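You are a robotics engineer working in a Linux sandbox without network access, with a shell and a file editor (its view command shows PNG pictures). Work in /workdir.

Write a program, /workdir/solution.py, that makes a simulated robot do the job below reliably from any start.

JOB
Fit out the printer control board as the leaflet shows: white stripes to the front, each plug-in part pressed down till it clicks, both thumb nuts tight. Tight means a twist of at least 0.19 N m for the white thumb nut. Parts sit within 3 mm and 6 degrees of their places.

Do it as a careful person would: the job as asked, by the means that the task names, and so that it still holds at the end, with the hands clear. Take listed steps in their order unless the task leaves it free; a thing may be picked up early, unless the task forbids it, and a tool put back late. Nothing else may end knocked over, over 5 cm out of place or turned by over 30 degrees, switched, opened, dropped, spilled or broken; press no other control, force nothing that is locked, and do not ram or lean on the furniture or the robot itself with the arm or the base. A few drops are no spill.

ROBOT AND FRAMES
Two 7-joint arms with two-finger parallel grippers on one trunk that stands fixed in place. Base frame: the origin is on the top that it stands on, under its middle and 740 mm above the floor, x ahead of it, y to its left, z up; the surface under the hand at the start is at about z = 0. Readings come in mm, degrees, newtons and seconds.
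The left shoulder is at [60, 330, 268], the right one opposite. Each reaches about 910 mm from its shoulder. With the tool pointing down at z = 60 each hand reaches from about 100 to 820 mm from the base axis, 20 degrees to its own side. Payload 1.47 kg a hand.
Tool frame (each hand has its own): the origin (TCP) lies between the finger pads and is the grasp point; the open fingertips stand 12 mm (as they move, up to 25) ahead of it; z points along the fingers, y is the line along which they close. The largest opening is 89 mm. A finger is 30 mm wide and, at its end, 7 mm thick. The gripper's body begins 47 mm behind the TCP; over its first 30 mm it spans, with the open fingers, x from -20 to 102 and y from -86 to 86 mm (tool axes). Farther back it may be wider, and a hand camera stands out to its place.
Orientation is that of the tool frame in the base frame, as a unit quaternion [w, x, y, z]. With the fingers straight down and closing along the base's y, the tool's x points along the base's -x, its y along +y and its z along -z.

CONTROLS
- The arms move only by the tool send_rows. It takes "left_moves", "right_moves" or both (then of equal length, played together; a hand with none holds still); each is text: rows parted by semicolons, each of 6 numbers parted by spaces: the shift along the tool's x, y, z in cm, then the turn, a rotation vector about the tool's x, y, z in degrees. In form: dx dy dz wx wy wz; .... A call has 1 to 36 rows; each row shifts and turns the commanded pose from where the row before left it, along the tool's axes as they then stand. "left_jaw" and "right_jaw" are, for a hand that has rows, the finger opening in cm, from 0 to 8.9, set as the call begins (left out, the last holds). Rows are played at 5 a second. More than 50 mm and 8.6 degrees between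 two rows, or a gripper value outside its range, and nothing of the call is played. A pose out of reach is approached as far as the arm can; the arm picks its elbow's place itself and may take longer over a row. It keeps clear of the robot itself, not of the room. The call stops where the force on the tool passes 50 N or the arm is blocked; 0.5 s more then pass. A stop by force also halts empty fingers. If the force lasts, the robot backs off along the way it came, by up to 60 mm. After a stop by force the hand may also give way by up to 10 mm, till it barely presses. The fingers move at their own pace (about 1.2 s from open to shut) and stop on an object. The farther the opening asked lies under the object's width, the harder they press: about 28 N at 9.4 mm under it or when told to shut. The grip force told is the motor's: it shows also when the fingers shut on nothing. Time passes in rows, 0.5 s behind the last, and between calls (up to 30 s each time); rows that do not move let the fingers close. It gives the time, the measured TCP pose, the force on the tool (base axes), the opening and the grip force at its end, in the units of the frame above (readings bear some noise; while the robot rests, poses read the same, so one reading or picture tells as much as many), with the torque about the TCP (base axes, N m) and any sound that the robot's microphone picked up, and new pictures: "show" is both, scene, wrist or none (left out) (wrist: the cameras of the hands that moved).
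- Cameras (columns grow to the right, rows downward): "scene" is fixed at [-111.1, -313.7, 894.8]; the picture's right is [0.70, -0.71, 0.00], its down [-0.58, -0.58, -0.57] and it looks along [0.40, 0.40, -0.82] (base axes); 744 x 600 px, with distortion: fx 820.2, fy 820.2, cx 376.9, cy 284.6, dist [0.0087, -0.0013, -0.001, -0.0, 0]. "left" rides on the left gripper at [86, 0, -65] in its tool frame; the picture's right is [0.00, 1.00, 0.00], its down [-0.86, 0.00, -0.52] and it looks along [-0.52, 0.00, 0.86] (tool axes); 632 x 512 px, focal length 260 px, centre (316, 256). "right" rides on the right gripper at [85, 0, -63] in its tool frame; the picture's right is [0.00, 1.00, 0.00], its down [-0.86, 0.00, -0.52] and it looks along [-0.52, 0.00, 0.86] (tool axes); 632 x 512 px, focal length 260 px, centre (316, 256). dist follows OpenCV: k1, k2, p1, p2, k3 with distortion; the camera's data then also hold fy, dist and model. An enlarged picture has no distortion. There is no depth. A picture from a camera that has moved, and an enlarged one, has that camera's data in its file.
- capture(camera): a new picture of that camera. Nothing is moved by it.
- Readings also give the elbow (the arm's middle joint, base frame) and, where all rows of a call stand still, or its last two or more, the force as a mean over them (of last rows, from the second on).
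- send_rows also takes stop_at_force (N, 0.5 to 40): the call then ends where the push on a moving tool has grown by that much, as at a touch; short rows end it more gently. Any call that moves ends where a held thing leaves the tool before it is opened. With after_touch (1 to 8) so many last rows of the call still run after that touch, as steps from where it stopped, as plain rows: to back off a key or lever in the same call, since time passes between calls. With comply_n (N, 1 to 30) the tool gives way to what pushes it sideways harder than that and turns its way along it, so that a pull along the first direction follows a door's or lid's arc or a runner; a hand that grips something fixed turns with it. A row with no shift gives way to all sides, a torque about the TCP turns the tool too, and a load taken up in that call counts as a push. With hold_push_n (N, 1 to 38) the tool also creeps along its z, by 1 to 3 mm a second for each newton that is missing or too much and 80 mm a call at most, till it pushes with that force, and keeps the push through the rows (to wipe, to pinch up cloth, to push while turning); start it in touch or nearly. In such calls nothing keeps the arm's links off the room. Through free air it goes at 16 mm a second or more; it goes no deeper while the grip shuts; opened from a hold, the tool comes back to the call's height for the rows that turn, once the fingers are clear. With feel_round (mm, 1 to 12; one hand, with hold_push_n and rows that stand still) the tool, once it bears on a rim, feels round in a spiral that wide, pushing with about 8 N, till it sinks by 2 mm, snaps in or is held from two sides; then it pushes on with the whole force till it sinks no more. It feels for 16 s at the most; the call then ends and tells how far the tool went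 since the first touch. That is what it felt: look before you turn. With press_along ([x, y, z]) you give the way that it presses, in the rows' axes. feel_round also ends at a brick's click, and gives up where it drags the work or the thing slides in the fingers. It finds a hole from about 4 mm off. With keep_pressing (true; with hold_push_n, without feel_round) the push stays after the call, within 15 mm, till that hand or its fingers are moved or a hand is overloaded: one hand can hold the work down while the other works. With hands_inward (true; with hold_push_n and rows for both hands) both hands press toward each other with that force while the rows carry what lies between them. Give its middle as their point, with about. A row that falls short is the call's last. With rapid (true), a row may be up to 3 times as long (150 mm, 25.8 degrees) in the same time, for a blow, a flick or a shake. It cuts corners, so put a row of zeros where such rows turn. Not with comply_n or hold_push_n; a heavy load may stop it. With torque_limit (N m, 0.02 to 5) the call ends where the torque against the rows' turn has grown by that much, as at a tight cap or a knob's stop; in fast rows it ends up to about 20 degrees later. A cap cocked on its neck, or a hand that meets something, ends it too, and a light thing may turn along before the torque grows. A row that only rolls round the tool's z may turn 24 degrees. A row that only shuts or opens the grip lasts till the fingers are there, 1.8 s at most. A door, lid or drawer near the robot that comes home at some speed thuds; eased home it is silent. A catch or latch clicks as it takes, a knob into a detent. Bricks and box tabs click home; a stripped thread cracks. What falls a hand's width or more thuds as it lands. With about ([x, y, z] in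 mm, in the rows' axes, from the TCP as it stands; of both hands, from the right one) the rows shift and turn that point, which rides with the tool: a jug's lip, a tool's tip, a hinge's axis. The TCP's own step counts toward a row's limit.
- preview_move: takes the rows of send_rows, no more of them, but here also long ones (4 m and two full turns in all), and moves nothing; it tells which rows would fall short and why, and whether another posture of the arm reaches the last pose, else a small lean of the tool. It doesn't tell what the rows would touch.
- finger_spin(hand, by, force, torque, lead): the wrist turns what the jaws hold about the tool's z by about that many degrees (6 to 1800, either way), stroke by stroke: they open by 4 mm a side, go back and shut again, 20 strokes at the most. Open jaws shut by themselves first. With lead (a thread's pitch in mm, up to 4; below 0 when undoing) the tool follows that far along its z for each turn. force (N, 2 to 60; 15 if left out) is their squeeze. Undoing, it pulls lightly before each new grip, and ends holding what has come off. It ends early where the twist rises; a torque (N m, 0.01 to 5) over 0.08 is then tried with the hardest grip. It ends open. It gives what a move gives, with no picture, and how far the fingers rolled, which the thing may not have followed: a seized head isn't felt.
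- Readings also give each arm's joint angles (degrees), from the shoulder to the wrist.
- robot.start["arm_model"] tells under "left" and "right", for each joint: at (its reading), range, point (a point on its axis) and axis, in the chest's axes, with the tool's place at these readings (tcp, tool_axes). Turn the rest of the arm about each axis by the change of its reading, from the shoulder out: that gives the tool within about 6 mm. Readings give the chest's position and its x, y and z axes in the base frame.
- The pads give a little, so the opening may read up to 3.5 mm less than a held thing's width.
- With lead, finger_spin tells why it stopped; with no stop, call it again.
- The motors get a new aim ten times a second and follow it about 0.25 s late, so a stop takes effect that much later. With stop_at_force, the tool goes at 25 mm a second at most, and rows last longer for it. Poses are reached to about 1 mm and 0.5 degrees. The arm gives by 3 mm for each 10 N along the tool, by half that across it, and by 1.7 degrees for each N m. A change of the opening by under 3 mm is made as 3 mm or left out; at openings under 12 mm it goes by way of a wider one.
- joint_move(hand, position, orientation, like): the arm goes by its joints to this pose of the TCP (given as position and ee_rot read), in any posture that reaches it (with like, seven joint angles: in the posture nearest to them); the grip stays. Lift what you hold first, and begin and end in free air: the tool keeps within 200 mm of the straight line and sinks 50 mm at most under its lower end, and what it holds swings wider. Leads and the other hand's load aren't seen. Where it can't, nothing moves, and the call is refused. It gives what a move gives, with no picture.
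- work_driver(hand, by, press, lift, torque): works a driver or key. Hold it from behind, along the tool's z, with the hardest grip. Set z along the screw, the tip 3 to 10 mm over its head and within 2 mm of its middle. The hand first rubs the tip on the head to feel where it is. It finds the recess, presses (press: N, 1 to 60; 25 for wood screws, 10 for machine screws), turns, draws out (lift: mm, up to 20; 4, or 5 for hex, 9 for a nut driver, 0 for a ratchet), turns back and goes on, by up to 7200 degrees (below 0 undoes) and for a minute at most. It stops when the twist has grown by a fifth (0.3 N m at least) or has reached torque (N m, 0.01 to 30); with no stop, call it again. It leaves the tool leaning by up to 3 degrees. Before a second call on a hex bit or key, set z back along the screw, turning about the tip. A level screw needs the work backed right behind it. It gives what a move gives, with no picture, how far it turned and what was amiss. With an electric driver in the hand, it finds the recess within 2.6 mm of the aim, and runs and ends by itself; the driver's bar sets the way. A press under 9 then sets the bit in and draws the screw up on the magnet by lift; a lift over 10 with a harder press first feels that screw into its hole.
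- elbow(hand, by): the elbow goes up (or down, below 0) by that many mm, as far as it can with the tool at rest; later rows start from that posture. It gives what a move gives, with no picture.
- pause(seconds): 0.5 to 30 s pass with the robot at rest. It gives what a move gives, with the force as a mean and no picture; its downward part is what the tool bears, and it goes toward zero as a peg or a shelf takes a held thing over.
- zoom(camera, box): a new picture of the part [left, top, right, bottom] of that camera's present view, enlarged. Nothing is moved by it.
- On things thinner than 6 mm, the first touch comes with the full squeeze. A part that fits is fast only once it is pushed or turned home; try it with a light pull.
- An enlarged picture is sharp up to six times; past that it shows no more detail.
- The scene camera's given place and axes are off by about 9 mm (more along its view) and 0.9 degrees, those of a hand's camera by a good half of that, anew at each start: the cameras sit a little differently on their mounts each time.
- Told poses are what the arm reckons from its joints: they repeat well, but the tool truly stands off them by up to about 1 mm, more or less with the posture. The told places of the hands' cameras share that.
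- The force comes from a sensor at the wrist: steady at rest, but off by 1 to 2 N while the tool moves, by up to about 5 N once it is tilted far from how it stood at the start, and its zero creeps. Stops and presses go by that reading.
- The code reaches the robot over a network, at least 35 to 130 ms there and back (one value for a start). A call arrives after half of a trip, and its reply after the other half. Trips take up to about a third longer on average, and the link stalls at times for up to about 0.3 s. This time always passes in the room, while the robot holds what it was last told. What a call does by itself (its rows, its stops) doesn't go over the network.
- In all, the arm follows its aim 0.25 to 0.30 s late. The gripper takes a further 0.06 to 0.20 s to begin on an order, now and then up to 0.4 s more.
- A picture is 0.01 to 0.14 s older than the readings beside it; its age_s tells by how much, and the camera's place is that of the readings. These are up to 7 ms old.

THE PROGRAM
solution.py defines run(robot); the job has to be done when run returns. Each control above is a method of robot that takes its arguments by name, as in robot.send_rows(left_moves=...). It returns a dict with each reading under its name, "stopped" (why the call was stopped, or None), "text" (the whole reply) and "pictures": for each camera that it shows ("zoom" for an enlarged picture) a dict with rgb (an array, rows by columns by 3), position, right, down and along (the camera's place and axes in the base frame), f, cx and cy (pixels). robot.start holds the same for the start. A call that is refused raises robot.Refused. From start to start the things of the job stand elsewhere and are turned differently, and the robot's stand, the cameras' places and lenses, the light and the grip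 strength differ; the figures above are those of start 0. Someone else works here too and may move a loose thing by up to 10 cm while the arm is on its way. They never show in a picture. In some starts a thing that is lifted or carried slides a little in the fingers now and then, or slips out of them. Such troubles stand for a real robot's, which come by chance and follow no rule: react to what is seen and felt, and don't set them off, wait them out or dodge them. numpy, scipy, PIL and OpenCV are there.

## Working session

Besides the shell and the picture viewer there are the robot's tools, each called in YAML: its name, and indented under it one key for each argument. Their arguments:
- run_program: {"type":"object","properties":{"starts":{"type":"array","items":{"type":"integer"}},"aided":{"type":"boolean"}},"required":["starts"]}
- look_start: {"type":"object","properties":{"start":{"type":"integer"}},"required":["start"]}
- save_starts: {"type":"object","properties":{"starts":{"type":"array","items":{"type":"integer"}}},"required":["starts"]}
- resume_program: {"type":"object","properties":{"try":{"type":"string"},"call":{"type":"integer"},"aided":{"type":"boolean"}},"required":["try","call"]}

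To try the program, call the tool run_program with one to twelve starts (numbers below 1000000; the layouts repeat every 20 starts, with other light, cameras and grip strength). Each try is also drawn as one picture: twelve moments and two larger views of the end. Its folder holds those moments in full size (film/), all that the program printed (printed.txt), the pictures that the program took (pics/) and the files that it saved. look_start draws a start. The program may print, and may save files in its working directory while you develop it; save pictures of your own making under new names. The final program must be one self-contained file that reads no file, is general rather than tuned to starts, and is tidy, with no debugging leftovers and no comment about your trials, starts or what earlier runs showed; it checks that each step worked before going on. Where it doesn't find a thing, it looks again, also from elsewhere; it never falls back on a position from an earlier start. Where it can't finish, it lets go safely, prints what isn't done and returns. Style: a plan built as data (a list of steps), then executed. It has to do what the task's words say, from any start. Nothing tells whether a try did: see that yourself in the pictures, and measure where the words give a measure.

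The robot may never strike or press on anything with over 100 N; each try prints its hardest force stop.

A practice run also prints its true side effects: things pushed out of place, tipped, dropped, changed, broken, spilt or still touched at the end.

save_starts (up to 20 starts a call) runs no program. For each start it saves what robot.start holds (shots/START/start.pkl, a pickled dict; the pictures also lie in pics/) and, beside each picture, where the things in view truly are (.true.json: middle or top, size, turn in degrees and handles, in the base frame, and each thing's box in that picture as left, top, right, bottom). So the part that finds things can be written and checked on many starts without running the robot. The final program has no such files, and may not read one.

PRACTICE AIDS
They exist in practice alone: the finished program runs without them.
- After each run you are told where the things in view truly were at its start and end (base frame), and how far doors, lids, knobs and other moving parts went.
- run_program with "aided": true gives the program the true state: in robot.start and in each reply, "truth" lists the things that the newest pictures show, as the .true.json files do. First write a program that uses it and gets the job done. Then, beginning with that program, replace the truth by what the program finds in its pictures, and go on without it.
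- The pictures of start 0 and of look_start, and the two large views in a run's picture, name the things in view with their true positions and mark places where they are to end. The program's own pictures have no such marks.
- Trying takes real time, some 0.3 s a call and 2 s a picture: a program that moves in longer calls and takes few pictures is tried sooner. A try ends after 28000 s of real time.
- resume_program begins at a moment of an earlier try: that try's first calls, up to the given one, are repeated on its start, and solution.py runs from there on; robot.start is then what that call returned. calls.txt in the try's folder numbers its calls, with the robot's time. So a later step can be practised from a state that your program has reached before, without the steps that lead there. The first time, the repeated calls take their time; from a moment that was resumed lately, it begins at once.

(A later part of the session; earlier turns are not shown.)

```bash
cd /workdir && ls && wc -l dev/src/*.py && cat dev/src/00_head.py dev/src/50_arms.py
```

```text
dev
pics
runs
shots
solution.py
start0
view
   110 dev/src/00_head.py
    96 dev/src/10_solids.py
   181 dev/src/20_vision.py
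   160 dev/src/30_catalogue.py
   156 dev/src/40_room.py
   209 dev/src/45_recognise.py
   346 dev/src/50_arms.py
   286 dev/src/60_lookout.py
    93 dev/src/70_grips.py
   257 dev/src/75_hands.py
   212 dev/src/80_fitting.py
    38 dev/src/90_plan.py
  2144 total
"""Fits out the printer control board in the order of its leaflet.

Lengths are in mm, angles in degrees, and poses are 4 x 4 matrices. The board and its parts have x to the
right, y to the back and z up, with a part's origin at the middle of its lowest face.
"""
import functools
import itertools
import re
from collections import namedtuple
from dataclasses import dataclass, field

import cv2
import numpy as np
from scipy import ndimage
from scipy.sparse.csgraph import dijkstra
from scipy.spatial import ConvexHull, cKDTree
from scipy.spatial.transform import Rotation

HANDS = ("left", "right")
X, Y, Z = np.eye(3)


class Trouble(Exception):
    """A step did not work."""


# ---------------------------------------------------------------- poses

def unit(v):
    v = np.asarray(v, float)
    return v / np.maximum(np.linalg.norm(v, axis=-1, keepdims=True), 1e-12)


def frame(axes=np.eye(3), origin=(0, 0, 0)):
    pose = np.eye(4)
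    pose[:3, :3], pose[:3, 3] = axes, origin
    return pose


def square_frame(axes, origin):
    """A frame from its three axes, given with rounding errors."""
    return frame(Rotation.from_matrix(np.transpose(axes)).as_matrix(), origin)


def shift(*by):
    return frame(origin=np.ravel(by))


def twist(v):
    """A shift v[:3] and a rotation vector v[3:]."""
    return frame(cv2.Rodrigues(np.radians(np.asarray(v[3:], float)))[0], v[:3])


def turn(axis, angle):
    return twist(np.r_[0, 0, 0, unit(axis) * angle])


def inverse(pose):
    return frame(pose[:3, :3].T, -pose[:3, :3].T @ pose[:3, 3])


def carry(pose, points):
    return np.asarray(points, float) @ pose[:3, :3].T + pose[:3, 3]


def about(point, move):
    """The same move, with its turn about a point."""
    return shift(point) @ move @ shift(-np.asarray(point, float))


def difference(a, b):
    """The twist that leads from a to b, in a's axes."""
    step = inverse(a) @ b
    return np.r_[step[:3, 3], Rotation.from_matrix(step[:3, :3]).as_rotvec(degrees=True)]


def apart(a, b):
    step = difference(a, b)
    return np.linalg.norm(step[:3]), np.linalg.norm(step[3:])


def between(a, b, count):
    """Evenly spaced poses on the straight way from a to b, with b as the last."""
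    step = difference(a, b)
    return [a @ twist(step * (i + 1) / count) for i in range(count)]


def heading(v):
    return np.degrees(np.arctan2(v[1], v[0]))


def angle_between(a, b):
    return np.degrees(np.arccos(np.clip(unit(a) @ unit(b), -1, 1)))


def aligning(a, b):
    """The shortest turn that takes direction a to direction b."""
    axis = np.cross(a, b)
    if np.linalg.norm(axis) < 1e-9:
        axis = np.cross(a, Y if abs(unit(a)[1]) < 0.9 else X)
    return turn(axis, angle_between(a, b))


def tool_frame(along, camera_side, origin=(0, 0, 0)):
    along, side = unit(along), unit(camera_side)
    return frame(np.c_[side, np.cross(along, side), along], origin)


DOWN = tool_frame(-Z, -X)



# ---------------------------------------------------------------- arms

MAST = np.array([(0, 0, 20, 48), (0, 0, 65, 42), (42, 0, 112, 33), (0, 0, 112, 33), (-40, 0, 112, 33), (-75, 0, 112, 42)]
                + [(10 - z / 10, 0, z, 25) for z in range(150, 1000, 30)], float)


def placed_balls(poses, balls):
    centres = np.einsum("nij,mj->nmi", poses[:, :3, :3], balls[:, :3]) + poses[:, None, :3, 3]
    return np.concatenate([centres, np.broadcast_to(balls[:, 3:], (len(poses), len(balls), 1))], axis=2)


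def gap_between(balls, others):
    """For each set of balls, its least distance from the others."""
    gaps = [np.linalg.norm(ball[..., None, :3] - others[..., :3], axis=-1) - ball[..., 3:] - others[..., 3]
            for ball in np.moveaxis(balls, -2, 0)]
    return functools.reduce(np.minimum, gaps).min(-1)


class Arm:
    """One arm: its geometry, its newest readings and what it holds."""

    def __init__(self, name, start):
        self.name = name
        model, chest = start["arm_model"][name], square_frame(start["chest axes"], start["chest position"])
        self.zero, self.limits = np.array(model["at"]), np.array(model["range"])
        self.points, self.axes = carry(chest, model["point"]), unit(model["axis"]) @ chest[:3, :3].T
        self.tool = chest @ square_frame(model["tool_axes"], model["tcp"])
        self.column = np.array([(*self.points[0, :2], z, 56 if z else 66) for z in np.linspace(0, self.points[0, 2], 7)])
        self.read(start)
        self.aim = self.pose
        picture = start["pictures"][name]
        camera = square_frame([picture[axis] for axis in ("right", "down", "along")], picture["position"])
        self.mount, self.gains = inverse(self.pose) @ camera, np.ones(3)
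        self.wide = View(picture, self.pose, self.mount)
        self.load, self.shunned = None, []

    def read(self, reply):
        w, *xyz = reply[self.name + "_ee_rot"]
        self.pose = frame(Rotation.from_quat([*xyz, w]).as_matrix(), reply[self.name + "_position"])
        self.joints = np.array(reply[self.name + "_joint angles"])
        self.force = np.array(reply[self.name + "_wrist_force"])
        self.opening = max(reply[self.name + "_width"], 0.0)

    def gaze(self):
        """The point of the table that the camera looks at."""
        camera = self.pose @ self.mount
        return camera[:3, 3] - camera[:3, 2] * camera[2, 3] / camera[2, 2]

    def frames(self, postures):
        """For each posture, the tool's pose, and a point on each joint's axis with its direction."""
        angles, moves = np.radians(postures - self.zero), np.tile(np.eye(4), (len(postures), 1, 1))
        points, axes = [], []
        for point, axis, angle in zip(self.points, self.axes, angles.T[..., None, None]):
            points.append(moves[:, :3, :3] @ point + moves[:, :3, 3])
            axes.append(moves[:, :3, :3] @ axis)
            spin = np.zeros((4, 4))
            spin[:3, :3], spin[:3, 3] = np.cross(np.eye(3), axis), np.cross(point, axis)
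            moves = moves @ (np.eye(4) + np.sin(angle) * spin + (1 - np.cos(angle)) * (spin @ spin))
        return moves @ self.tool, np.stack(points, 1), np.stack(axes, 1)

    def solve(self, targets, postures, rounds, easing_rounds=0):
        """Postures that reach the targets, and how freely the tool can move there (0: not reached)."""
        for count in range(rounds):
            tools, points, axes = self.frames(postures)
            turns = Rotation.from_matrix(targets[:, :3, :3] @ tools[:, :3, :3].transpose(0, 2, 1)).as_rotvec()
            error = np.c_[(targets - tools)[:, :3, 3] / 300, turns][..., None]
            effect = np.concatenate([np.cross(axes, tools[:, None, :3, 3] - points) / 300, axes], 2)
            square = effect.transpose(0, 2, 1) @ effect
            ease = -np.radians(postures)[..., None] * np.c_[[0, 0, 0.12, 0, 0.04, 0, 0.04]] * (count < easing_rounds)
            step = ease + effect @ np.linalg.solve(square + 1e-3 * np.eye(6), error - effect.transpose(0, 2, 1) @ ease)
            step = step[..., 0] / np.maximum(1, 2 * np.abs(step).max(1))
            postures = np.clip(postures + np.degrees(step), self.limits[:, 0] + 5, self.limits[:, 1] - 5)
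        freedom = np.sqrt(np.abs(np.linalg.eigvalsh(square)[:, 0]))
        return postures, freedom * (np.linalg.norm(error[..., 0], axis=1) < 3e-3)

    def balls(self, postures, opening=None):
        """For each posture, balls that cover the upper arm, the forearm, the hand, and the fingers with their load."""
        opening = self.opening if opening is None else opening
        tools, points, axes = self.frames(postures)
        shoulder, elbow, wrist = points[:, 1], points[:, 3], points[:, 4]
        back = axes[:, 4] * np.sign((axes[:, 4] * (elbow - wrist)).sum(1))[:, None]
        upper = [shoulder + (elbow - shoulder) * share - axes[:, 1] * aside
                 for share, aside in ((0, 0), (0, 85), (0.3, 70), (0.55, 10), (1, 0))]
        fore = [wrist - axes[:, 5] * 45] + [wrist + back * length for length in (0, 70, 140, 210, 280)]
        links = [np.pad(np.stack(centres, 1), ((0, 0), (0, 0), (0, 1)), constant_values=62) for centres in (upper, fore)]
        ends = [(0, side * (opening / 2 + 4), tip_reach(opening) - 14, 20) for side in (-1, 1)]
        if self.load:
            shape = self.load.kind.shape
            count = int(shape.radius // 20) + 1
            along = shape.middle + np.outer(np.arange(1 - count, count) * 17, X)
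            ends += [(*centre, min(shape.radius, 26)) for centre in carry(self.load.pose, along)]
        return *links, placed_balls(tools, hand_balls(opening)), placed_balls(tools, np.array(ends))

    def body(self, posture=None):
        posture = self.joints if posture is None else posture
        return np.concatenate([self.column] + [balls[0] for balls in self.balls(posture[None])])


Approach = namedtuple("Approach", "cost arm posture poses choice")


class Rig:
    """Plans and makes the moves of both arms, and takes their pictures."""

    def __init__(self, robot):
        self.robot, self.room = robot, Room()
        self.arms = [Arm(name, robot.start) for name in HANDS]
        self.stand = np.concatenate([MAST] + [arm.column for arm in self.arms])
        self.random = np.random.default_rng(0)
        self.clicks = 0

    def other(self, arm):
        return self.arms[arm is self.arms[0]]

    def call(self, control, **arguments):
        reply = getattr(self.robot, control)(**arguments)
        for arm in self.arms:
            arm.read(reply)
        self.clicks += len(re.findall(r"heard:.*(?:snap|click)", reply["text"]))
        for arm in self.arms:
            if arm.load and arm.opening < 2.5:
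                kind, arm.load, arm.aim = arm.load.kind, None, arm.pose
                self.room.last_seen[kind] = arm.pose[:3, 3] * (1, 1, 0)
                raise Trouble(f"the {kind.name} slipped out of the fingers")
        return reply

    # Planning

    def clearance(self, arm, postures, opening=None, other_body=None, close_work=False):
        """For each posture, the arm's distance from all else. Close work leaves the hand's end to finer checks."""
        upper, fore, hand, ends = arm.balls(postures, opening)
        other_body = self.other(arm).body() if other_body is None else other_body
        tool = hand if close_work else np.concatenate([hand, ends], 1)
        moving = np.concatenate([fore, tool], 1)
        hand_gap = self.room.clearance(tool).min(1) + (12 if close_work else 0)
        return np.minimum.reduce([
            hand_gap, self.room.clearance(fore).min(1), gap_between(moving, np.r_[MAST, other_body]),
            gap_between(upper[:, 3:], np.r_[MAST, other_body]), gap_between(tool, arm.column),
            gap_between(tool, upper), gap_between(hand[:, :-2], fore[:, 3:]) + 15])

    def approaches(self, arm, strokes, penalties=0.0, opening=None, other_body=None, seeds=14):
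        """For each stroke (a list of poses) that the arm can follow, its best posture at the first; best first."""
        strokes = np.array(strokes)
        targets = np.repeat(strokes, seeds, axis=0)
        first = self.random.uniform((-160, -60, -70, 60, -150, -40, -170), (160, 40, 70, 170, 150, 110, 170), (len(targets), 7))
        first[1::2, :6] = arm.joints[:6] / 2 + arm.zero[:6] / 2
        first[::seeds] = arm.joints
        first, freedom = arm.solve(targets[:, 0], first, 36, 24 if seeds > 1 else 0)
        rows = np.flatnonzero(freedom > 0.04)
        if not len(rows):
            return []
        first = postures = first[rows]
        choices, worst = rows // seeds, np.zeros(len(rows))
        for index in range(strokes.shape[1]):
            postures, freedom = arm.solve(targets[rows, index], postures, 5)
            gap = self.clearance(arm, postures, opening, other_body, close_work=index > 0)
            slack = np.minimum(postures - arm.limits[:, 0], arm.limits[:, 1] - postures).min(1)
            elbow = arm.frames(postures)[1][:, 3, 2]
            strain = (np.maximum(25 - slack, 0) / 8 + np.maximum(0.2 - freedom, 0) * 20 + np.maximum(480 - elbow, 0) / 60
                      + np.maximum(35 - gap, 0) / 10 + np.maximum(np.abs(postures[:, 2]) - 60, 0) / 20
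                      + np.maximum(np.abs(postures[:, 4]) - 120, 0) / 20 + np.maximum(15 - postures[:, 5], 0) / 15)
            worst = np.maximum(worst, np.where((freedom > 0.04) & (gap > 10) & (slack > 8), strain, np.inf))
        way = np.linalg.norm((first - arm.joints) / (120, 120, 120, 120, 90, 90, 220), axis=1) * (2 if arm.load else 1)
        shunned = sum(np.abs(first - posture)[:, :6].max(1) < 20 for posture in arm.shunned)
        costs = worst + way + 5 * shunned + np.broadcast_to(penalties, len(strokes))[choices]
        best = {}
        for row in np.argsort(costs):
            if np.isfinite(costs[row]):
                best.setdefault(choices[row], Approach(costs[row], arm, first[row], strokes[choices[row]], choices[row]))
        return list(best.values())

    def best_approach(self, arms, strokes, penalties=0.0, opening=None, seeds=14):
        """The best approach of any of these arms, given that the other will make way; or None."""
        ranked = [approach for arm in arms for approach in self.approaches(
            arm, strokes, penalties, opening, self.other(arm).column, seeds)]
        return min(ranked, key=lambda approach: approach.cost, default=None)

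    def route(self, arm, goal, straight):
        """Postures to pass on the way to the goal: the shortest free way through a web of random ones."""
        ends = np.array([arm.joints, goal])
        margin = min(20, self.clearance(arm, ends).min() - 2)

        def passable(a, b):
            return self.clearance(arm, np.linspace(a, b, int(np.abs(a - b).max() / 2.5) + 2)).min() > margin

        if straight and passable(*ends):
            return [goal]
        tools = arm.frames(ends)[0]
        lifts = np.array([[shift(0, 0, height) @ tools, tools @ shift(0, 0, -height)] for height in (240, 140, 60)])
        raised = arm.solve(lifts.reshape(-1, 4, 4), np.tile(ends, (6, 1)), 15)[0]
        for spread, least_gap in ((15, 20), (20, 12), (35, 12), (55, 9)):
            margin, shares = min(margin, least_gap), self.random.random((150, 1))
            nodes = shares * raised[0] + (1 - shares) * raised[1]
            nodes[::3] = raised[self.random.integers(len(raised), size=50)]
            nodes = np.r_[raised, nodes + self.random.normal(0, spread, (150, 7))]
            nodes = np.clip(nodes, arm.limits[:, 0] + 10, arm.limits[:, 1] - 10)
            nodes = np.r_[ends, nodes[self.clearance(arm, nodes) > margin][:70]]
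            lengths, checked = np.linalg.norm(nodes[:, None] - nodes, axis=2) + 20, set()
            lengths[0, 1] = np.inf
            for _ in range(250):
                before, path = dijkstra(lengths, indices=0, return_predecessors=True)[1], [1]
                while path[0] > 0:
                    path.insert(0, before[path[0]])
                if path[0] < 0:
                    break
                unchecked = [leg for leg in zip(path, path[1:]) if leg not in checked]
                if not unchecked:
                    return list(nodes[path[1:]])
                a, b = unchecked[0]
                checked.add((a, b))
                if not passable(nodes[a], nodes[b]):
                    lengths[a, b] = lengths[b, a] = np.inf
        log("  route", dump("route", arm.name, ends, self.other(arm).joints, arm.opening, arm.load), self.clearance(arm, ends))
        raise Trouble(f"the {arm.name} arm finds no free way")

    # Moving

    def swing(self, arm, posture, pose):
        """One move by the joints. False if the robot refuses it."""
        *xyz, w = Rotation.from_matrix(pose[:3, :3]).as_quat().tolist()
        try:
            reply = self.call("joint_move", hand=arm.name, position=pose[:3, 3].tolist(), orientation=[w, *xyz],
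                              like=posture.tolist())
        except self.robot.Refused:
            return False
        arm.aim = pose
        if reply["stopped"] or apart(arm.pose, pose)[0] > 8:
            arm.aim = arm.pose
            raise Trouble(f"the {arm.name} arm was held up: {reply['stopped']}")
        if np.abs(arm.joints - posture).max() > 10: log("POSTURE", arm.joints, posture)
        return True

    def travel(self, approach):
        """Takes the arm to the approach's first pose. A posture that it fails to reach stays shunned."""
        arm = approach.arm
        arm.shunned.append(approach.posture)
        for straight in (True, False, False):
            path = [arm.joints]
            for posture in self.route(arm, approach.posture, straight):
                path += list(np.linspace(path[-1], posture, int(np.abs(posture - path[-1]).max() // 70) + 2)[1:])
            poses = [*arm.frames(np.array(path))[0][1:-1], approach.poses[0]]
            if all(self.swing(arm, posture, pose) for posture, pose in zip(path[1:], poses)):
                arm.shunned.pop()
                return
        raise Trouble(f"the {arm.name} arm's moves were refused")

    def go_to_any(self, arm, poses, penalties=0.0):
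        """Takes the tool to the handiest of these poses; False if it can reach none."""
        for approach in self.approaches(arm, [[pose] for pose in poses], penalties)[:2]:
            try:
                self.travel(approach)
                return True
            except Trouble:
                continue
        return False

    def step_aside(self, arm, body=None):
        """Parks the arm high up on its own side, away from a place that the other's body is about to take."""
        def crowding(posture):
            gaps = gap_between(arm.body(posture)[len(arm.column) + 1:, None], body)
            return max(110 - gaps[2:].min(), 0) / 20 + max(45 - gaps.min(), 0) / 4

        if body is not None and not crowding(arm.joints):
            return
        side = np.sign(arm.points[0, 1])
        places = [(330, 450), (180, 540), (420, 330), (250, 130), (30, 600)]
        strokes = [[shift(x, side * y, 400) @ turn(Z, yaw) @ DOWN] for x, y in places for yaw in range(0, 360, 60)]
        ranked = self.approaches(arm, strokes, np.repeat(np.arange(len(places)), 6) / 2)
        if body is not None:
            ranked.sort(key=lambda approach: approach.cost + crowding(approach.posture))
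        if ranked and apart(arm.pose, ranked[0].poses[0])[0] > 20:
            self.travel(ranked[0])

    def get_to(self, approach, opening=None):
        """Has the other arm make way, sets the fingers, and goes to the approach's first pose."""
        arm = approach.arm
        self.step_aside(self.other(arm), arm.body(approach.posture))
        if opening is not None:
            self.set_jaws(arm, opening)
        self.travel(approach)

    def play(self, arm, poses, opening=None, **options):
        """Plays one row for each pose."""
        rows = [difference(a, b) / (10, 10, 10, 1, 1, 1) for a, b in zip([arm.aim, *poses], poses)]
        options[arm.name + "_moves"] = "; ".join(" ".join(f"{value:.4f}" for value in row) for row in rows)
        if opening is not None:
            options[arm.name + "_jaw"] = round(float(np.clip(opening, 0, WIDEST)) / 10, 2)
        reply = self.call("send_rows", **options)
        astray = apart(poses[-1], arm.pose)[0] > 1.8 + 0.5 * np.linalg.norm(arm.force)
        arm.aim = arm.pose if reply["stopped"] or astray or "hold_push_n" in options else poses[-1]
        if reply["stopped"] and not {"stop_at_force", "feel_round"} & options.keys():
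            raise Trouble(f"the {arm.name} arm was held up: {reply['stopped']}")
        return reply

    def glide(self, arm, *waypoints, pace=25, **options):
        """Moves the tool straight through the waypoints, by at most pace mm in each row."""
        poses = [arm.aim]
        for waypoint in waypoints:
            length, angle = apart(poses[-1], waypoint)
            poses += between(poses[-1], waypoint, int(max(length / pace, angle / 6)) + 1)
        for first in range(1, len(poses), 36):
            reply = self.play(arm, poses[first:first + 36], **options)
            if reply["stopped"]:
                break
        return reply

    def back_off(self, arm):
        """Draws the tool back if the hand is close to anything, with its fingers eased if they hold nothing."""
        if self.clearance(arm, arm.joints[None])[0] < 15:
            arm.aim = arm.pose
            if not arm.load:
                self.set_jaws(arm, arm.opening + 4)
            self.glide(arm, arm.pose @ shift(0, 0, -50), pace=8)

    def set_jaws(self, arm, opening):
        self.play(arm, [arm.aim], opening)
        return arm.opening

    # Looking

    def look(self, arm):
        return View(self.robot.capture(camera=arm.name)["pictures"][arm.name], arm.pose, arm.mount, arm.gains)

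    def zoom(self, arm, points, light=1.0):
        """An enlarged picture of these points, or None if the camera does not have their middle in view."""
        in_camera = carry(inverse(arm.pose @ arm.mount), points)
        pixels, size = arm.wide.pixels(in_camera), arm.wide.size
        if in_camera[:, 2].min() < 20 or not arm.wide.shows(pixels.mean(0), 8):
            return None
        span = size * np.clip((np.ptp(pixels, axis=0) / size).max(), 1 / 6, 1)
        corner = np.clip((pixels.min(0) + pixels.max(0) - span) / 2, 0, size - span)
        picture = self.robot.zoom(camera=arm.name, box=np.r_[corner, corner + span].round().astype(int).tolist())
        return View(picture["pictures"]["zoom"], arm.pose, arm.mount, arm.gains / light)


def viewpoints(arm, target, distance, slant=10, bearings=range(0, 360, 45)):
    """Tool poses from which the camera looks at the target, at a slant from above toward each bearing."""
    poses = []
    for bearing in bearings:
        along = carry(turn(Z, bearing) @ turn(Y, -slant), -Z)
        right = carry(turn(Z, bearing), Y)
        camera = frame(np.c_[right, np.cross(along, right), along], target - along * distance)
        poses.append(camera @ inverse(arm.mount))
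    return poses
```

```bash
cd /workdir && cat dev/src/70_grips.py dev/src/75_hands.py
```

```text
# ---------------------------------------------------------------- grips

Grip = namedtuple("Grip", "tool width contact")
PAD = np.float32([(-15, -30), (15, -30), (15, 0), (-15, 0)])


def grip_on(kind, along, camera_side, tip):
    """The tool's pose in the thing's frame, with the fingertips level with tip and centred on what lies between them."""
    axes, spans = tool_frame(along, camera_side, tip), []
    for solid in kind.shape.solids:
        corners = carry(inverse(axes), solid.corners)
        outline = cv2.convexHull(np.float32(corners[:, ::2]))
        if cv2.intersectConvexConvex(outline, PAD * np.float32((1.045, 1)) + np.float32((0, 0.7)))[0] > 0.2:
            spans.append((corners[:, 1].min(), corners[:, 1].max(), cv2.intersectConvexConvex(outline, PAD - np.float32((0, 1.2)))[0]))
    low, high, area = np.transpose(spans or [(0, 0, 0)])
    width = high.max() - low.min()
    contact = min(area[low < low.min() + 0.3].sum(), area[high > high.max() - 0.3].sum())
    return Grip(axes @ shift(0, (low.min() + high.max()) / 2, -tip_reach(width)), width, contact)


@functools.cache
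def head_grips(kind):
    """Grips from above, closing front to back: those in which a part is fitted."""
    return [grip_on(kind, -Z, carry(turn(Z, bearing), X), (x, 0, z))
            for x, z in kind.head for bearing in range(0, 360, min(kind.period, 180))]


@functools.cache
def foot_grips(kind):
    """Grips from the side or from below that leave the head free for the other hand."""
    grips = []
    for side, slope in itertools.product((X, -X, Y, -Y), range(0, 91 * bool(kind.waist), 15)):
        lean = turn(np.cross(Z, side), slope)
        along, camera_side = carry(lean, -side), carry(lean, -Z)
        reach = kind.shape.corners @ side
        for depth in [*(reach.min() + np.array([-3, 0.4, 1.2, 2.5, 4.5, 7, 10])), -FINGER_HALF_WIDTH]:
            grips.append(grip_on(kind, along, camera_side, side * depth + Z * kind.waist + camera_side * FINGER_HALF_WIDTH))
    return [grip for grip in grips if grip.contact > 10 and grip.width < WIDEST - 12]


def proper_grips(kind):
    return head_grips(kind) + foot_grips(kind)


def shifting_grips(thing, random):
    """A medley of grips, to take a thing to where it can be gripped better. The more askew, the less one counts on it."""
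    kind, up, grips = thing.kind, thing.pose[2, :3], []
    axes = [axis for axis in (X, -X, Y, -Y, Z, -Z) if abs(axis @ up) < 0.7]
    for askew in np.repeat((0, 1), 700):
        axis = axes[random.integers(len(axes))]
        yaw, tilt, lean, height = random.uniform(-1, 1, 4) * random.random(4) * (60, 25, 75, 9)
        closing = carry(turn(up, askew * yaw) @ turn(np.cross(up, axis), askew * tilt), axis)
        along = carry(turn(closing, lean), unit(closing * (closing @ up) - up))
        camera_side = np.cross(closing, along)
        tip = kind.shape.middle + unit(np.cross(closing, up)) * random.uniform(-1.15, 1.15) * kind.shape.radius
        lowest = tip @ up - FINGER_HALF_WIDTH * abs(camera_side @ up) - 18 * abs(closing @ up)
        grip = grip_on(kind, along, camera_side, tip + up * ((kind.shape.corners @ up).min() + 1.3 + abs(height) - lowest))
        if grip.contact > 4 and grip.width < WIDEST - 12:
            grips.append(grip._replace(contact=min(grip.contact, 100) / (1 + angle_between(axis, closing) / 5)))
    return grips


def grips_from_above(thing, grips):
    """Those of the grips in which the hand comes from about above, with its fingers clear of the table."""
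    return [grip for grip in grips if angle_between((thing.pose @ grip.tool)[:3, 2], -Z) < 62
            and carry(thing.pose @ grip.tool, finger_balls(grip.width)[:, :3])[:, 2].min() > 1.2]


def held(kind, grip, seen):
    """The thing in the tool's frame, once the pads have squared it up. Before that, it was seen at a pose there."""
    load = Thing(kind, inverse(grip.tool))
    load.pose = shift((carry(seen, kind.shape.middle) - load.middle) * (1, 0, 1)) @ load.pose
    return load


def finger_room(room, tool, width, gap, without):
    """How far the fingers stay from other things as they come in with a gap on each side, and close."""
    way_in = np.array([tool @ shift(0, 0, -back) for back in (0, 12, 25)])
    balls = np.r_[placed_balls(way_in, finger_balls(width + 2 * gap)), placed_balls(tool[None], finger_balls(width))]
    return room.clearance(balls, without, floor=-100).min()


def free_head_grips(giver):
    """The grips in which the other hand could take the giver's load by its head."""
    kind, fingers, grips = giver.load.kind, fingers_shape(giver.opening), []
    for grip, raised in itertools.product(head_grips(kind), (0, 1.5)):
        tool = giver.load.pose @ grip.tool @ shift(0, 0, -raised)
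        points = np.concatenate([carry(tool, finger_balls(grip.width + wider)[:, :3]) for wider in (0, 7, 14)])
        if angle_between(tool[:3, 2], Z) > 75 and tool[0, 2] > -0.3 and fingers.distance(points).min() > 1.8:
            grips.append(grip._replace(tool=grip.tool @ shift(0, 0, -raised)))
    return [grip for grip in grips if apart(grip.tool, grips[0].tool)[0] < 0.5]


# ---------------------------------------------------------------- picking up, passing on and putting down

HOVER = 60
Pick = namedtuple("Pick", "approach grip gap")


class Hands:
    """Picks things up, passes them from hand to hand and puts them down."""

    def __init__(self, rig, lookout):
        self.rig, self.lookout, self.room = rig, lookout, rig.room
        self.misses = 0

    def plan_pick(self, thing, grips, arms, from_here=False):
        """The best of the grips for which there is room, or None. After misses it also tries others."""
        options, grips = [], grips_from_above(thing, grips)
        for rank, grip in enumerate(grips):
            tool = thing.pose @ grip.tool
            if from_here and apart(arms[0].pose, tool)[1] > 35:
                continue
            for gap in (6, 3):
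                if finger_room(self.room, tool, grip.width, gap, [thing]) > (1 if from_here else 1.5):
                    cost = angle_between(tool[:3, 2], -Z) / 20 + 40 / grip.contact + 6 / gap + rank / len(grips) / 2
                    options.append((cost + min(self.misses, 2) * self.rig.random.random(), tool, grip, gap))
                    break
        options.sort(key=lambda option: option[0])
        for first in range(0, len(options), 12):
            costs, tools, fitting, gaps = zip(*options[first:first + 12])
            strokes = [[tool @ shift(0, 0, -HOVER), tool] for tool in tools]
            opening = max(grip.width for grip in fitting) + (10 if from_here else 16)
            best = self.rig.best_approach(arms, strokes, costs, opening, 1 if from_here else 14)
            if best:
                return Pick(best, fitting[best.choice], gaps[best.choice])
        return None

    def pick(self, thing, grips):
        """Takes the thing in one of these grips. False if there is no room for any."""
        rig, kind, name = self.rig, thing.kind, thing.kind.name
        plan = self.plan_pick(thing, grips, rig.arms)
        if not plan:
            return False
        arm = plan.approach.arm
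        rig.get_to(plan.approach, plan.grip.width + 2 * plan.gap)
        arm.shunned.append(arm.joints)
        seen = self.lookout.scan(arm, thing.middle, 60, lambda other: other is thing or other.quality < SURE, kind)
        if thing not in seen:
            thing.quality, self.room.last_seen[kind] = 0, thing.middle
        plan = thing.quality and thing.kind is kind and self.plan_pick(thing, grips, [arm], from_here=True)
        if not plan:
            raise Trouble(f"the {name} does not lie where and as it did")
        (above, tool), grip = plan.approach.poses, plan.grip
        log("pick", arm.name, difference(np.eye(4), grip.tool), np.round(grip[1:], 1), plan.gap)
        rig.glide(arm, above, tool @ shift(0, 0, -22), opening=grip.width + 2 * plan.gap)
        stopped = rig.glide(arm, tool, pace=4, stop_at_force=7)["stopped"]
        if apart(arm.pose, tool)[0] > (1.3 if stopped else 2):
            raise Trouble(f"the fingers met something on their way to the {name}")
        arm.shunned.pop()
        rig.set_jaws(arm, 0)
        log(" closed", arm.opening, arm.force, difference(tool, arm.pose))
        if abs(arm.opening - grip.width) > 2:
            rig.set_jaws(arm, grip.width + 2 * plan.gap)
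            raise Trouble(f"the fingers did not get a proper hold of the {name}")
        self.room.things.remove(thing)
        arm.load = held(kind, grip, inverse(arm.pose) @ thing.pose)
        rig.glide(arm, above, pace=12)
        self.lookout.find_load(arm)
        return True

    def pick_up(self, kind, count):
        """Picks up a thing of this kind by its head or its foot. Where there is no room for that, it makes some."""
        things, grips = self.lookout.find(kind, count), proper_grips(kind)
        thing = things[0]
        if self.misses % 4 == 3:
            self.misses += 1
            if self.shift_away(thing):
                return
        if self.pick(thing, grips):
            return
        for arm in itertools.islice(self.lookout.circle(thing.middle), 5 if self.misses % 2 else 2):
            self.lookout.scan(arm, thing.middle, 80, lambda other: True, kind)
            if thing not in self.lookout.loose(kind) or self.pick(thing, grips):
                return
        if not (self.shift_away(thing) or any(self.pick(other, grips) for other in things[1:])
                or any(map(self.shift_away, self.room.neighbours(thing)))):
            if thing.is_doubtful() or self.misses % 4 == 2:
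                self.lookout.find(kind, len(things) + 1)
            raise Trouble(f"there is no room for the fingers at the {kind.name}")

    def shift_away(self, thing):
        """Drags a flat thing to more room, or takes any thing in any grip at all. False if neither can be done."""
        flat = thing.kind in (BRIDGE, RED_FUSE, BLUE_FUSE)
        return flat and self.drag(thing) or self.pick(thing, shifting_grips(thing, self.rig.random))

    def handiness(self, hands):
        """How handy it is to have a hand (a set of balls) at each of some places: clear of all, and near the middle."""
        gaps = np.minimum(self.room.clearance(hands, floor=-100).min(-1), gap_between(hands, self.rig.stand) - 50)
        return np.minimum(gaps, 30) / 5 - np.linalg.norm(hands[..., :2].mean(-2) - (290, 0), axis=-1) / 100

    def free_shifts(self, thing, grips):
        """The shifts along which a thing can slide over the table to more room for these grips, best first."""
        corners = carry(thing.pose, thing.kind.shape.corners)
        hull = corners[ConvexHull(corners[:, :2]).vertices]
        rim = np.linspace(hull, np.roll(hull, 1, 0), int(thing.kind.shape.radius / 8) + 1).reshape(-1, 3) * (1, 1, 0) + Z * 4
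        shifts = np.array([[turn(Z, bearing)[:, 0] * length for length in range(0, 130, 6)] for bearing in range(0, 360, 20)])

        def gaps(balls):
            return self.room.clearance(balls + shifts[:, :, None], [thing], floor=-100).min(2)

        gains, usable = np.full(shifts.shape[:2], -99.0), grips_from_above(thing, grips)
        for grip in usable[::len(usable) // 5 + 1]:
            fingers, hand = (placed_balls((thing.pose @ grip.tool)[None], balls(grip.width + 12))[0] for balls in (finger_balls, hand_balls))
            gains = np.maximum(gains, np.minimum(gaps(fingers[::2]), 8) / 2 + self.handiness(hand + shifts[:, :, None]))
        gains -= np.linalg.norm(shifts, axis=2) / 80 + gains[0, 0]
        way = gaps(np.pad(rim, ((0, 0), (0, 1))))
        gains[np.minimum.accumulate(way, axis=1) < min(way[0, 0], 3) - 0.5] = 0
        return [shifts[index, gains[index].argmax(), :3] for index in np.argsort(-gains.max(1)) if gains[index].max() > 0.3]

    def drag(self, thing):
        """Presses on the thing with the shut fingertips and slides it to a handier place. False if it cannot."""
        rig, start, heights = self.rig, thing.pose, carry(thing.pose, thing.kind.shape.corners)[:, 2]
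        top, balls, grips, tools = np.r_[thing.middle[:2], heights.max()], finger_balls(0), proper_grips(thing.kind), []
        for lean, bearing, roll in itertools.product((0, 15, 30, 42), range(0, 360, 45), range(0, 360, 90)):
            tool = turn(Z, bearing) @ turn(Y, lean) @ turn(Z, roll) @ DOWN
            skin = carry(tool, balls[:, :3])
            tools.append((lean / 20, shift(top + Z - skin[skin[:, 2] < skin[:, 2].min() + 0.1].mean(0)) @ tool))

        def is_pickable(by):
            thing.pose = shift(by) @ start
            plan = self.plan_pick(thing, grips, rig.arms)
            thing.pose = start
            return bool(plan)

        shifts = self.free_shifts(thing, grips)[:5] if heights.min() < 3 else []
        for by in sorted(shifts, key=is_pickable, reverse=True):
            options = [(cost, [tool @ shift(0, 0, -HOVER), tool, shift(by) @ tool]) for cost, tool in tools if self.room.clearance(
                placed_balls(np.array(between(tool, shift(by) @ tool, 6) + [tool]), balls), [thing]).min() > 1.5]
            approach = options and rig.best_approach(rig.arms, [stroke for _, stroke in options], [cost for cost, _ in options], 0, 6)
            if approach:
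                arm, tool = approach.arm, approach.poses[1]
                log("drag", arm.name, thing.middle, by, tool[:3, 2])
                rig.get_to(approach, 0)
                rig.glide(arm, shift(0, 0, 12) @ tool, pace=12, stop_at_force=6)
                free = arm.force
                rig.glide(arm, shift(0, 0, -4) @ tool, pace=2, stop_at_force=4)
                if abs(arm.pose[2, 3] - tool[2, 3]) < 3.5:
                    rig.glide(arm, shift(0, 0, (arm.force - free)[2] / 3 - 2) @ arm.aim)
                    log(" on it", arm.pose[:3, 3] - tool[:3, 3], arm.force)
                    rig.glide(arm, shift(by) @ arm.aim, pace=4, stop_at_force=15)
                    log(" dragged", arm.pose[:3, 3] - tool[:3, 3], arm.force)
                    thing.pose, thing.shots = shift((arm.pose - tool)[:3, 3] * (1, 1, 0)) @ start, ()
                rig.glide(arm, shift(0, 0, 12) @ arm.aim, shift(0, 0, 12) @ arm.aim @ shift(0, 0, -HOVER), pace=12)
                for arm in itertools.islice(self.lookout.circle(thing.middle), 1):
                    self.lookout.scan(arm, thing.middle, 150, lambda other: other is thing, thing.kind)
                return True
        return False

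    def free_places(self, radius):
        """Places (cost, x, y) in front of the robot where a thing of this radius would lie well clear of all else."""
        places = np.array([(x, y, 12, 0) for x in range(170, 461, 25) for y in range(-300, 301, 25)], float)
        free = self.room.clearance(places, floor=-100) - radius
        costs = -self.handiness(places[:, None] + (0, 0, 80, 70)) - np.minimum(free, 45) / 8
        return sorted((cost, x, y) for cost, (x, y), gap in zip(costs, places[:, :2], free) if gap > 12)

    def put_down(self, arm):
        """Lays the load on a free spot, turned so that it can be picked up well."""
        rig, load = self.rig, arm.load
        kind, back = load.kind, -load.pose[2, :3]
        up = max(rest_ups(kind), key=lambda up: up @ back)
        lying = aligning(up if angle_between(up, back) < 40 else back, Z) @ shift(-kind.shape.middle)
        hand = carry(lying @ inverse(load.pose), finger_balls(arm.opening)[:, :3])
        lying = shift(0, 0, 0.3 - min(carry(lying, kind.shape.corners)[:, 2].min(), hand[:, 2].min() - 1)) @ lying
        places = self.free_places(min(kind.shape.radius, 30))[:24:2]
        poses = [(cost, shift(x, y, 0) @ turn(Z, yaw) @ lying) for cost, x, y in places for yaw in range(0, 360, 45)]
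        poses = [(cost, pose) for cost, pose in poses
                 if self.room.clearance(np.c_[carry(pose, kind.shape.corners), np.zeros(len(kind.shape.corners))], floor=-100).min() > 12]
        strokes = [[shift(0, 0, HOVER) @ pose @ inverse(load.pose), pose @ inverse(load.pose)] for _, pose in poses]
        ranked = poses and rig.approaches(arm, strokes, [cost for cost, _ in poses], other_body=rig.other(arm).column, seeds=6)
        if not ranked:
            raise Trouble(f"there is no free spot for the {kind.name}")
        handy = (approach for approach in ranked[:10]
                 if self.plan_pick(Thing(kind, poses[approach.choice][1]), proper_grips(kind), rig.arms))
        approach = next(handy, ranked[0])
        log("put down", arm.name, poses[approach.choice][1][:3, 3])
        rig.get_to(approach)
        rig.glide(arm, shift(0, 0, 18) @ approach.poses[1], pace=12)
        rig.glide(arm, shift(0, 0, -1.5) @ approach.poses[1], pace=2, stop_at_force=4)
        self.let_go(arm, Thing(kind, arm.pose @ load.pose, SURE - 0.1), 6)

    def let_go(self, arm, thing, gap):
        arm.load = None
        self.room.things.append(thing)
        self.rig.set_jaws(arm, arm.opening + 2 * gap)
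        self.rig.glide(arm, arm.aim @ shift(0, 0, -HOVER), pace=12)

    def plan_meeting(self, giver, grips):
        """Approaches for both arms to where they meet, low over the table and leaning away from each other."""
        rig, taker = self.rig, self.rig.other(giver)
        hold = inverse(giver.load.pose)
        middle = giver.load.kind.shape.middle
        to_giver = -hold[:3, 2]
        toward = unit(Z - to_giver)
        up = unit(Z + to_giver) if to_giver[2] > -0.9 else hold[:3, 0]
        up = unit(up - toward * (up @ toward))
        axes = frame(np.array([np.cross(toward, up), toward, up]))
        side = np.sign(taker.points[0, 1])
        options = rig.random.uniform((180, -140, 80, -50, -25, -20), (400, 140, 135, 50, 10, 20), (300, 6))
        parts = [shift(x, y, z) @ turn(Z, 90 - 90 * side + yaw) @ turn(X, tilt) @ turn(Y, roll) @ axes @ shift(-middle)
                 for x, y, z, yaw, tilt, roll in options]
        ground = options[:, :3] * (1, 1, 0) + Z * 5
        costs = (options[:, 2] / 45 - np.clip(self.lookout.board.distance(ground), 0, 70) / 20
                 - np.clip(self.room.distance_to_things(ground), 0, 40) / 40)
        offers = rig.approaches(giver, [[part @ hold, part @ hold @ shift(0, 0, -45)] for part in parts], costs,
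                                other_body=taker.column, seeds=6)[:120]

        def reaches(offers, body, seeds):
            strokes = [[parts[offer.choice] @ grip.tool @ shift(0, 0, -back) for back in (45, 0)]
                       for offer in offers for grip in grips]
            costs = np.repeat([offer.cost for offer in offers], len(grips))
            return rig.approaches(taker, strokes, costs, grips[0].width + 14, body, seeds) if strokes else []

        for rough in reaches(offers, giver.column, 6)[:10]:
            offer = offers[rough.choice // len(grips)]
            body = np.concatenate([giver.column] + [balls[0] for balls in giver.balls(offer.posture[None])[:3]])
            for reach in reaches([offer], body, 30):
                if reach.cost < rough.cost + 3:
                    return offer, reach
        raise Trouble("the hands find no place to meet")

    def pass_on(self, giver):
        """The other hand takes the load by its head."""
        rig, taker, kind = self.rig, self.rig.other(giver), giver.load.kind
        grips = free_head_grips(giver)
        offer, reach = self.plan_meeting(giver, grips)
        log("meet", round(offer.cost, 1), offer.poses[0][:3, 3], offer.poses[0][:3, 2], round(reach.cost, 1), reach.choice)
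        rig.get_to(offer)
        rig.set_jaws(taker, grips[reach.choice].width + 14)
        rig.travel(reach)
        part = self.lookout.find_load(giver, taker)[0]
        grip = min(free_head_grips(giver), key=lambda grip: apart(reach.poses[1], part @ grip.tool)[1], default=None)
        if not grip or apart(reach.poses[1], part @ grip.tool)[1] > 25:
            raise Trouble(f"the {kind.name} lies otherwise in the fingers than it seemed")
        tool = part @ grip.tool
        rig.glide(taker, tool @ shift(0, 0, -20))
        rig.glide(taker, tool, pace=4, stop_at_force=5)
        if apart(taker.pose, tool)[0] > 2.5:
            raise Trouble(f"the fingers met something on their way to the {kind.name}")
        rig.set_jaws(taker, 0)
        log(" closed", taker.opening, round(grip.width, 1), taker.force, giver.force, difference(tool, taker.pose))
        if abs(taker.opening - grip.width) > 2:
            rig.set_jaws(taker, grip.width + 14)
            raise Trouble(f"the fingers did not get a proper hold of the {kind.name}")
        taker.load, giver.load = held(kind, grip, inverse(taker.pose) @ part), None
        rig.set_jaws(giver, giver.opening + 14)
        rig.glide(giver, giver.aim @ shift(0, 0, -45), pace=12)
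        self.lookout.find_load(taker, giver)
```

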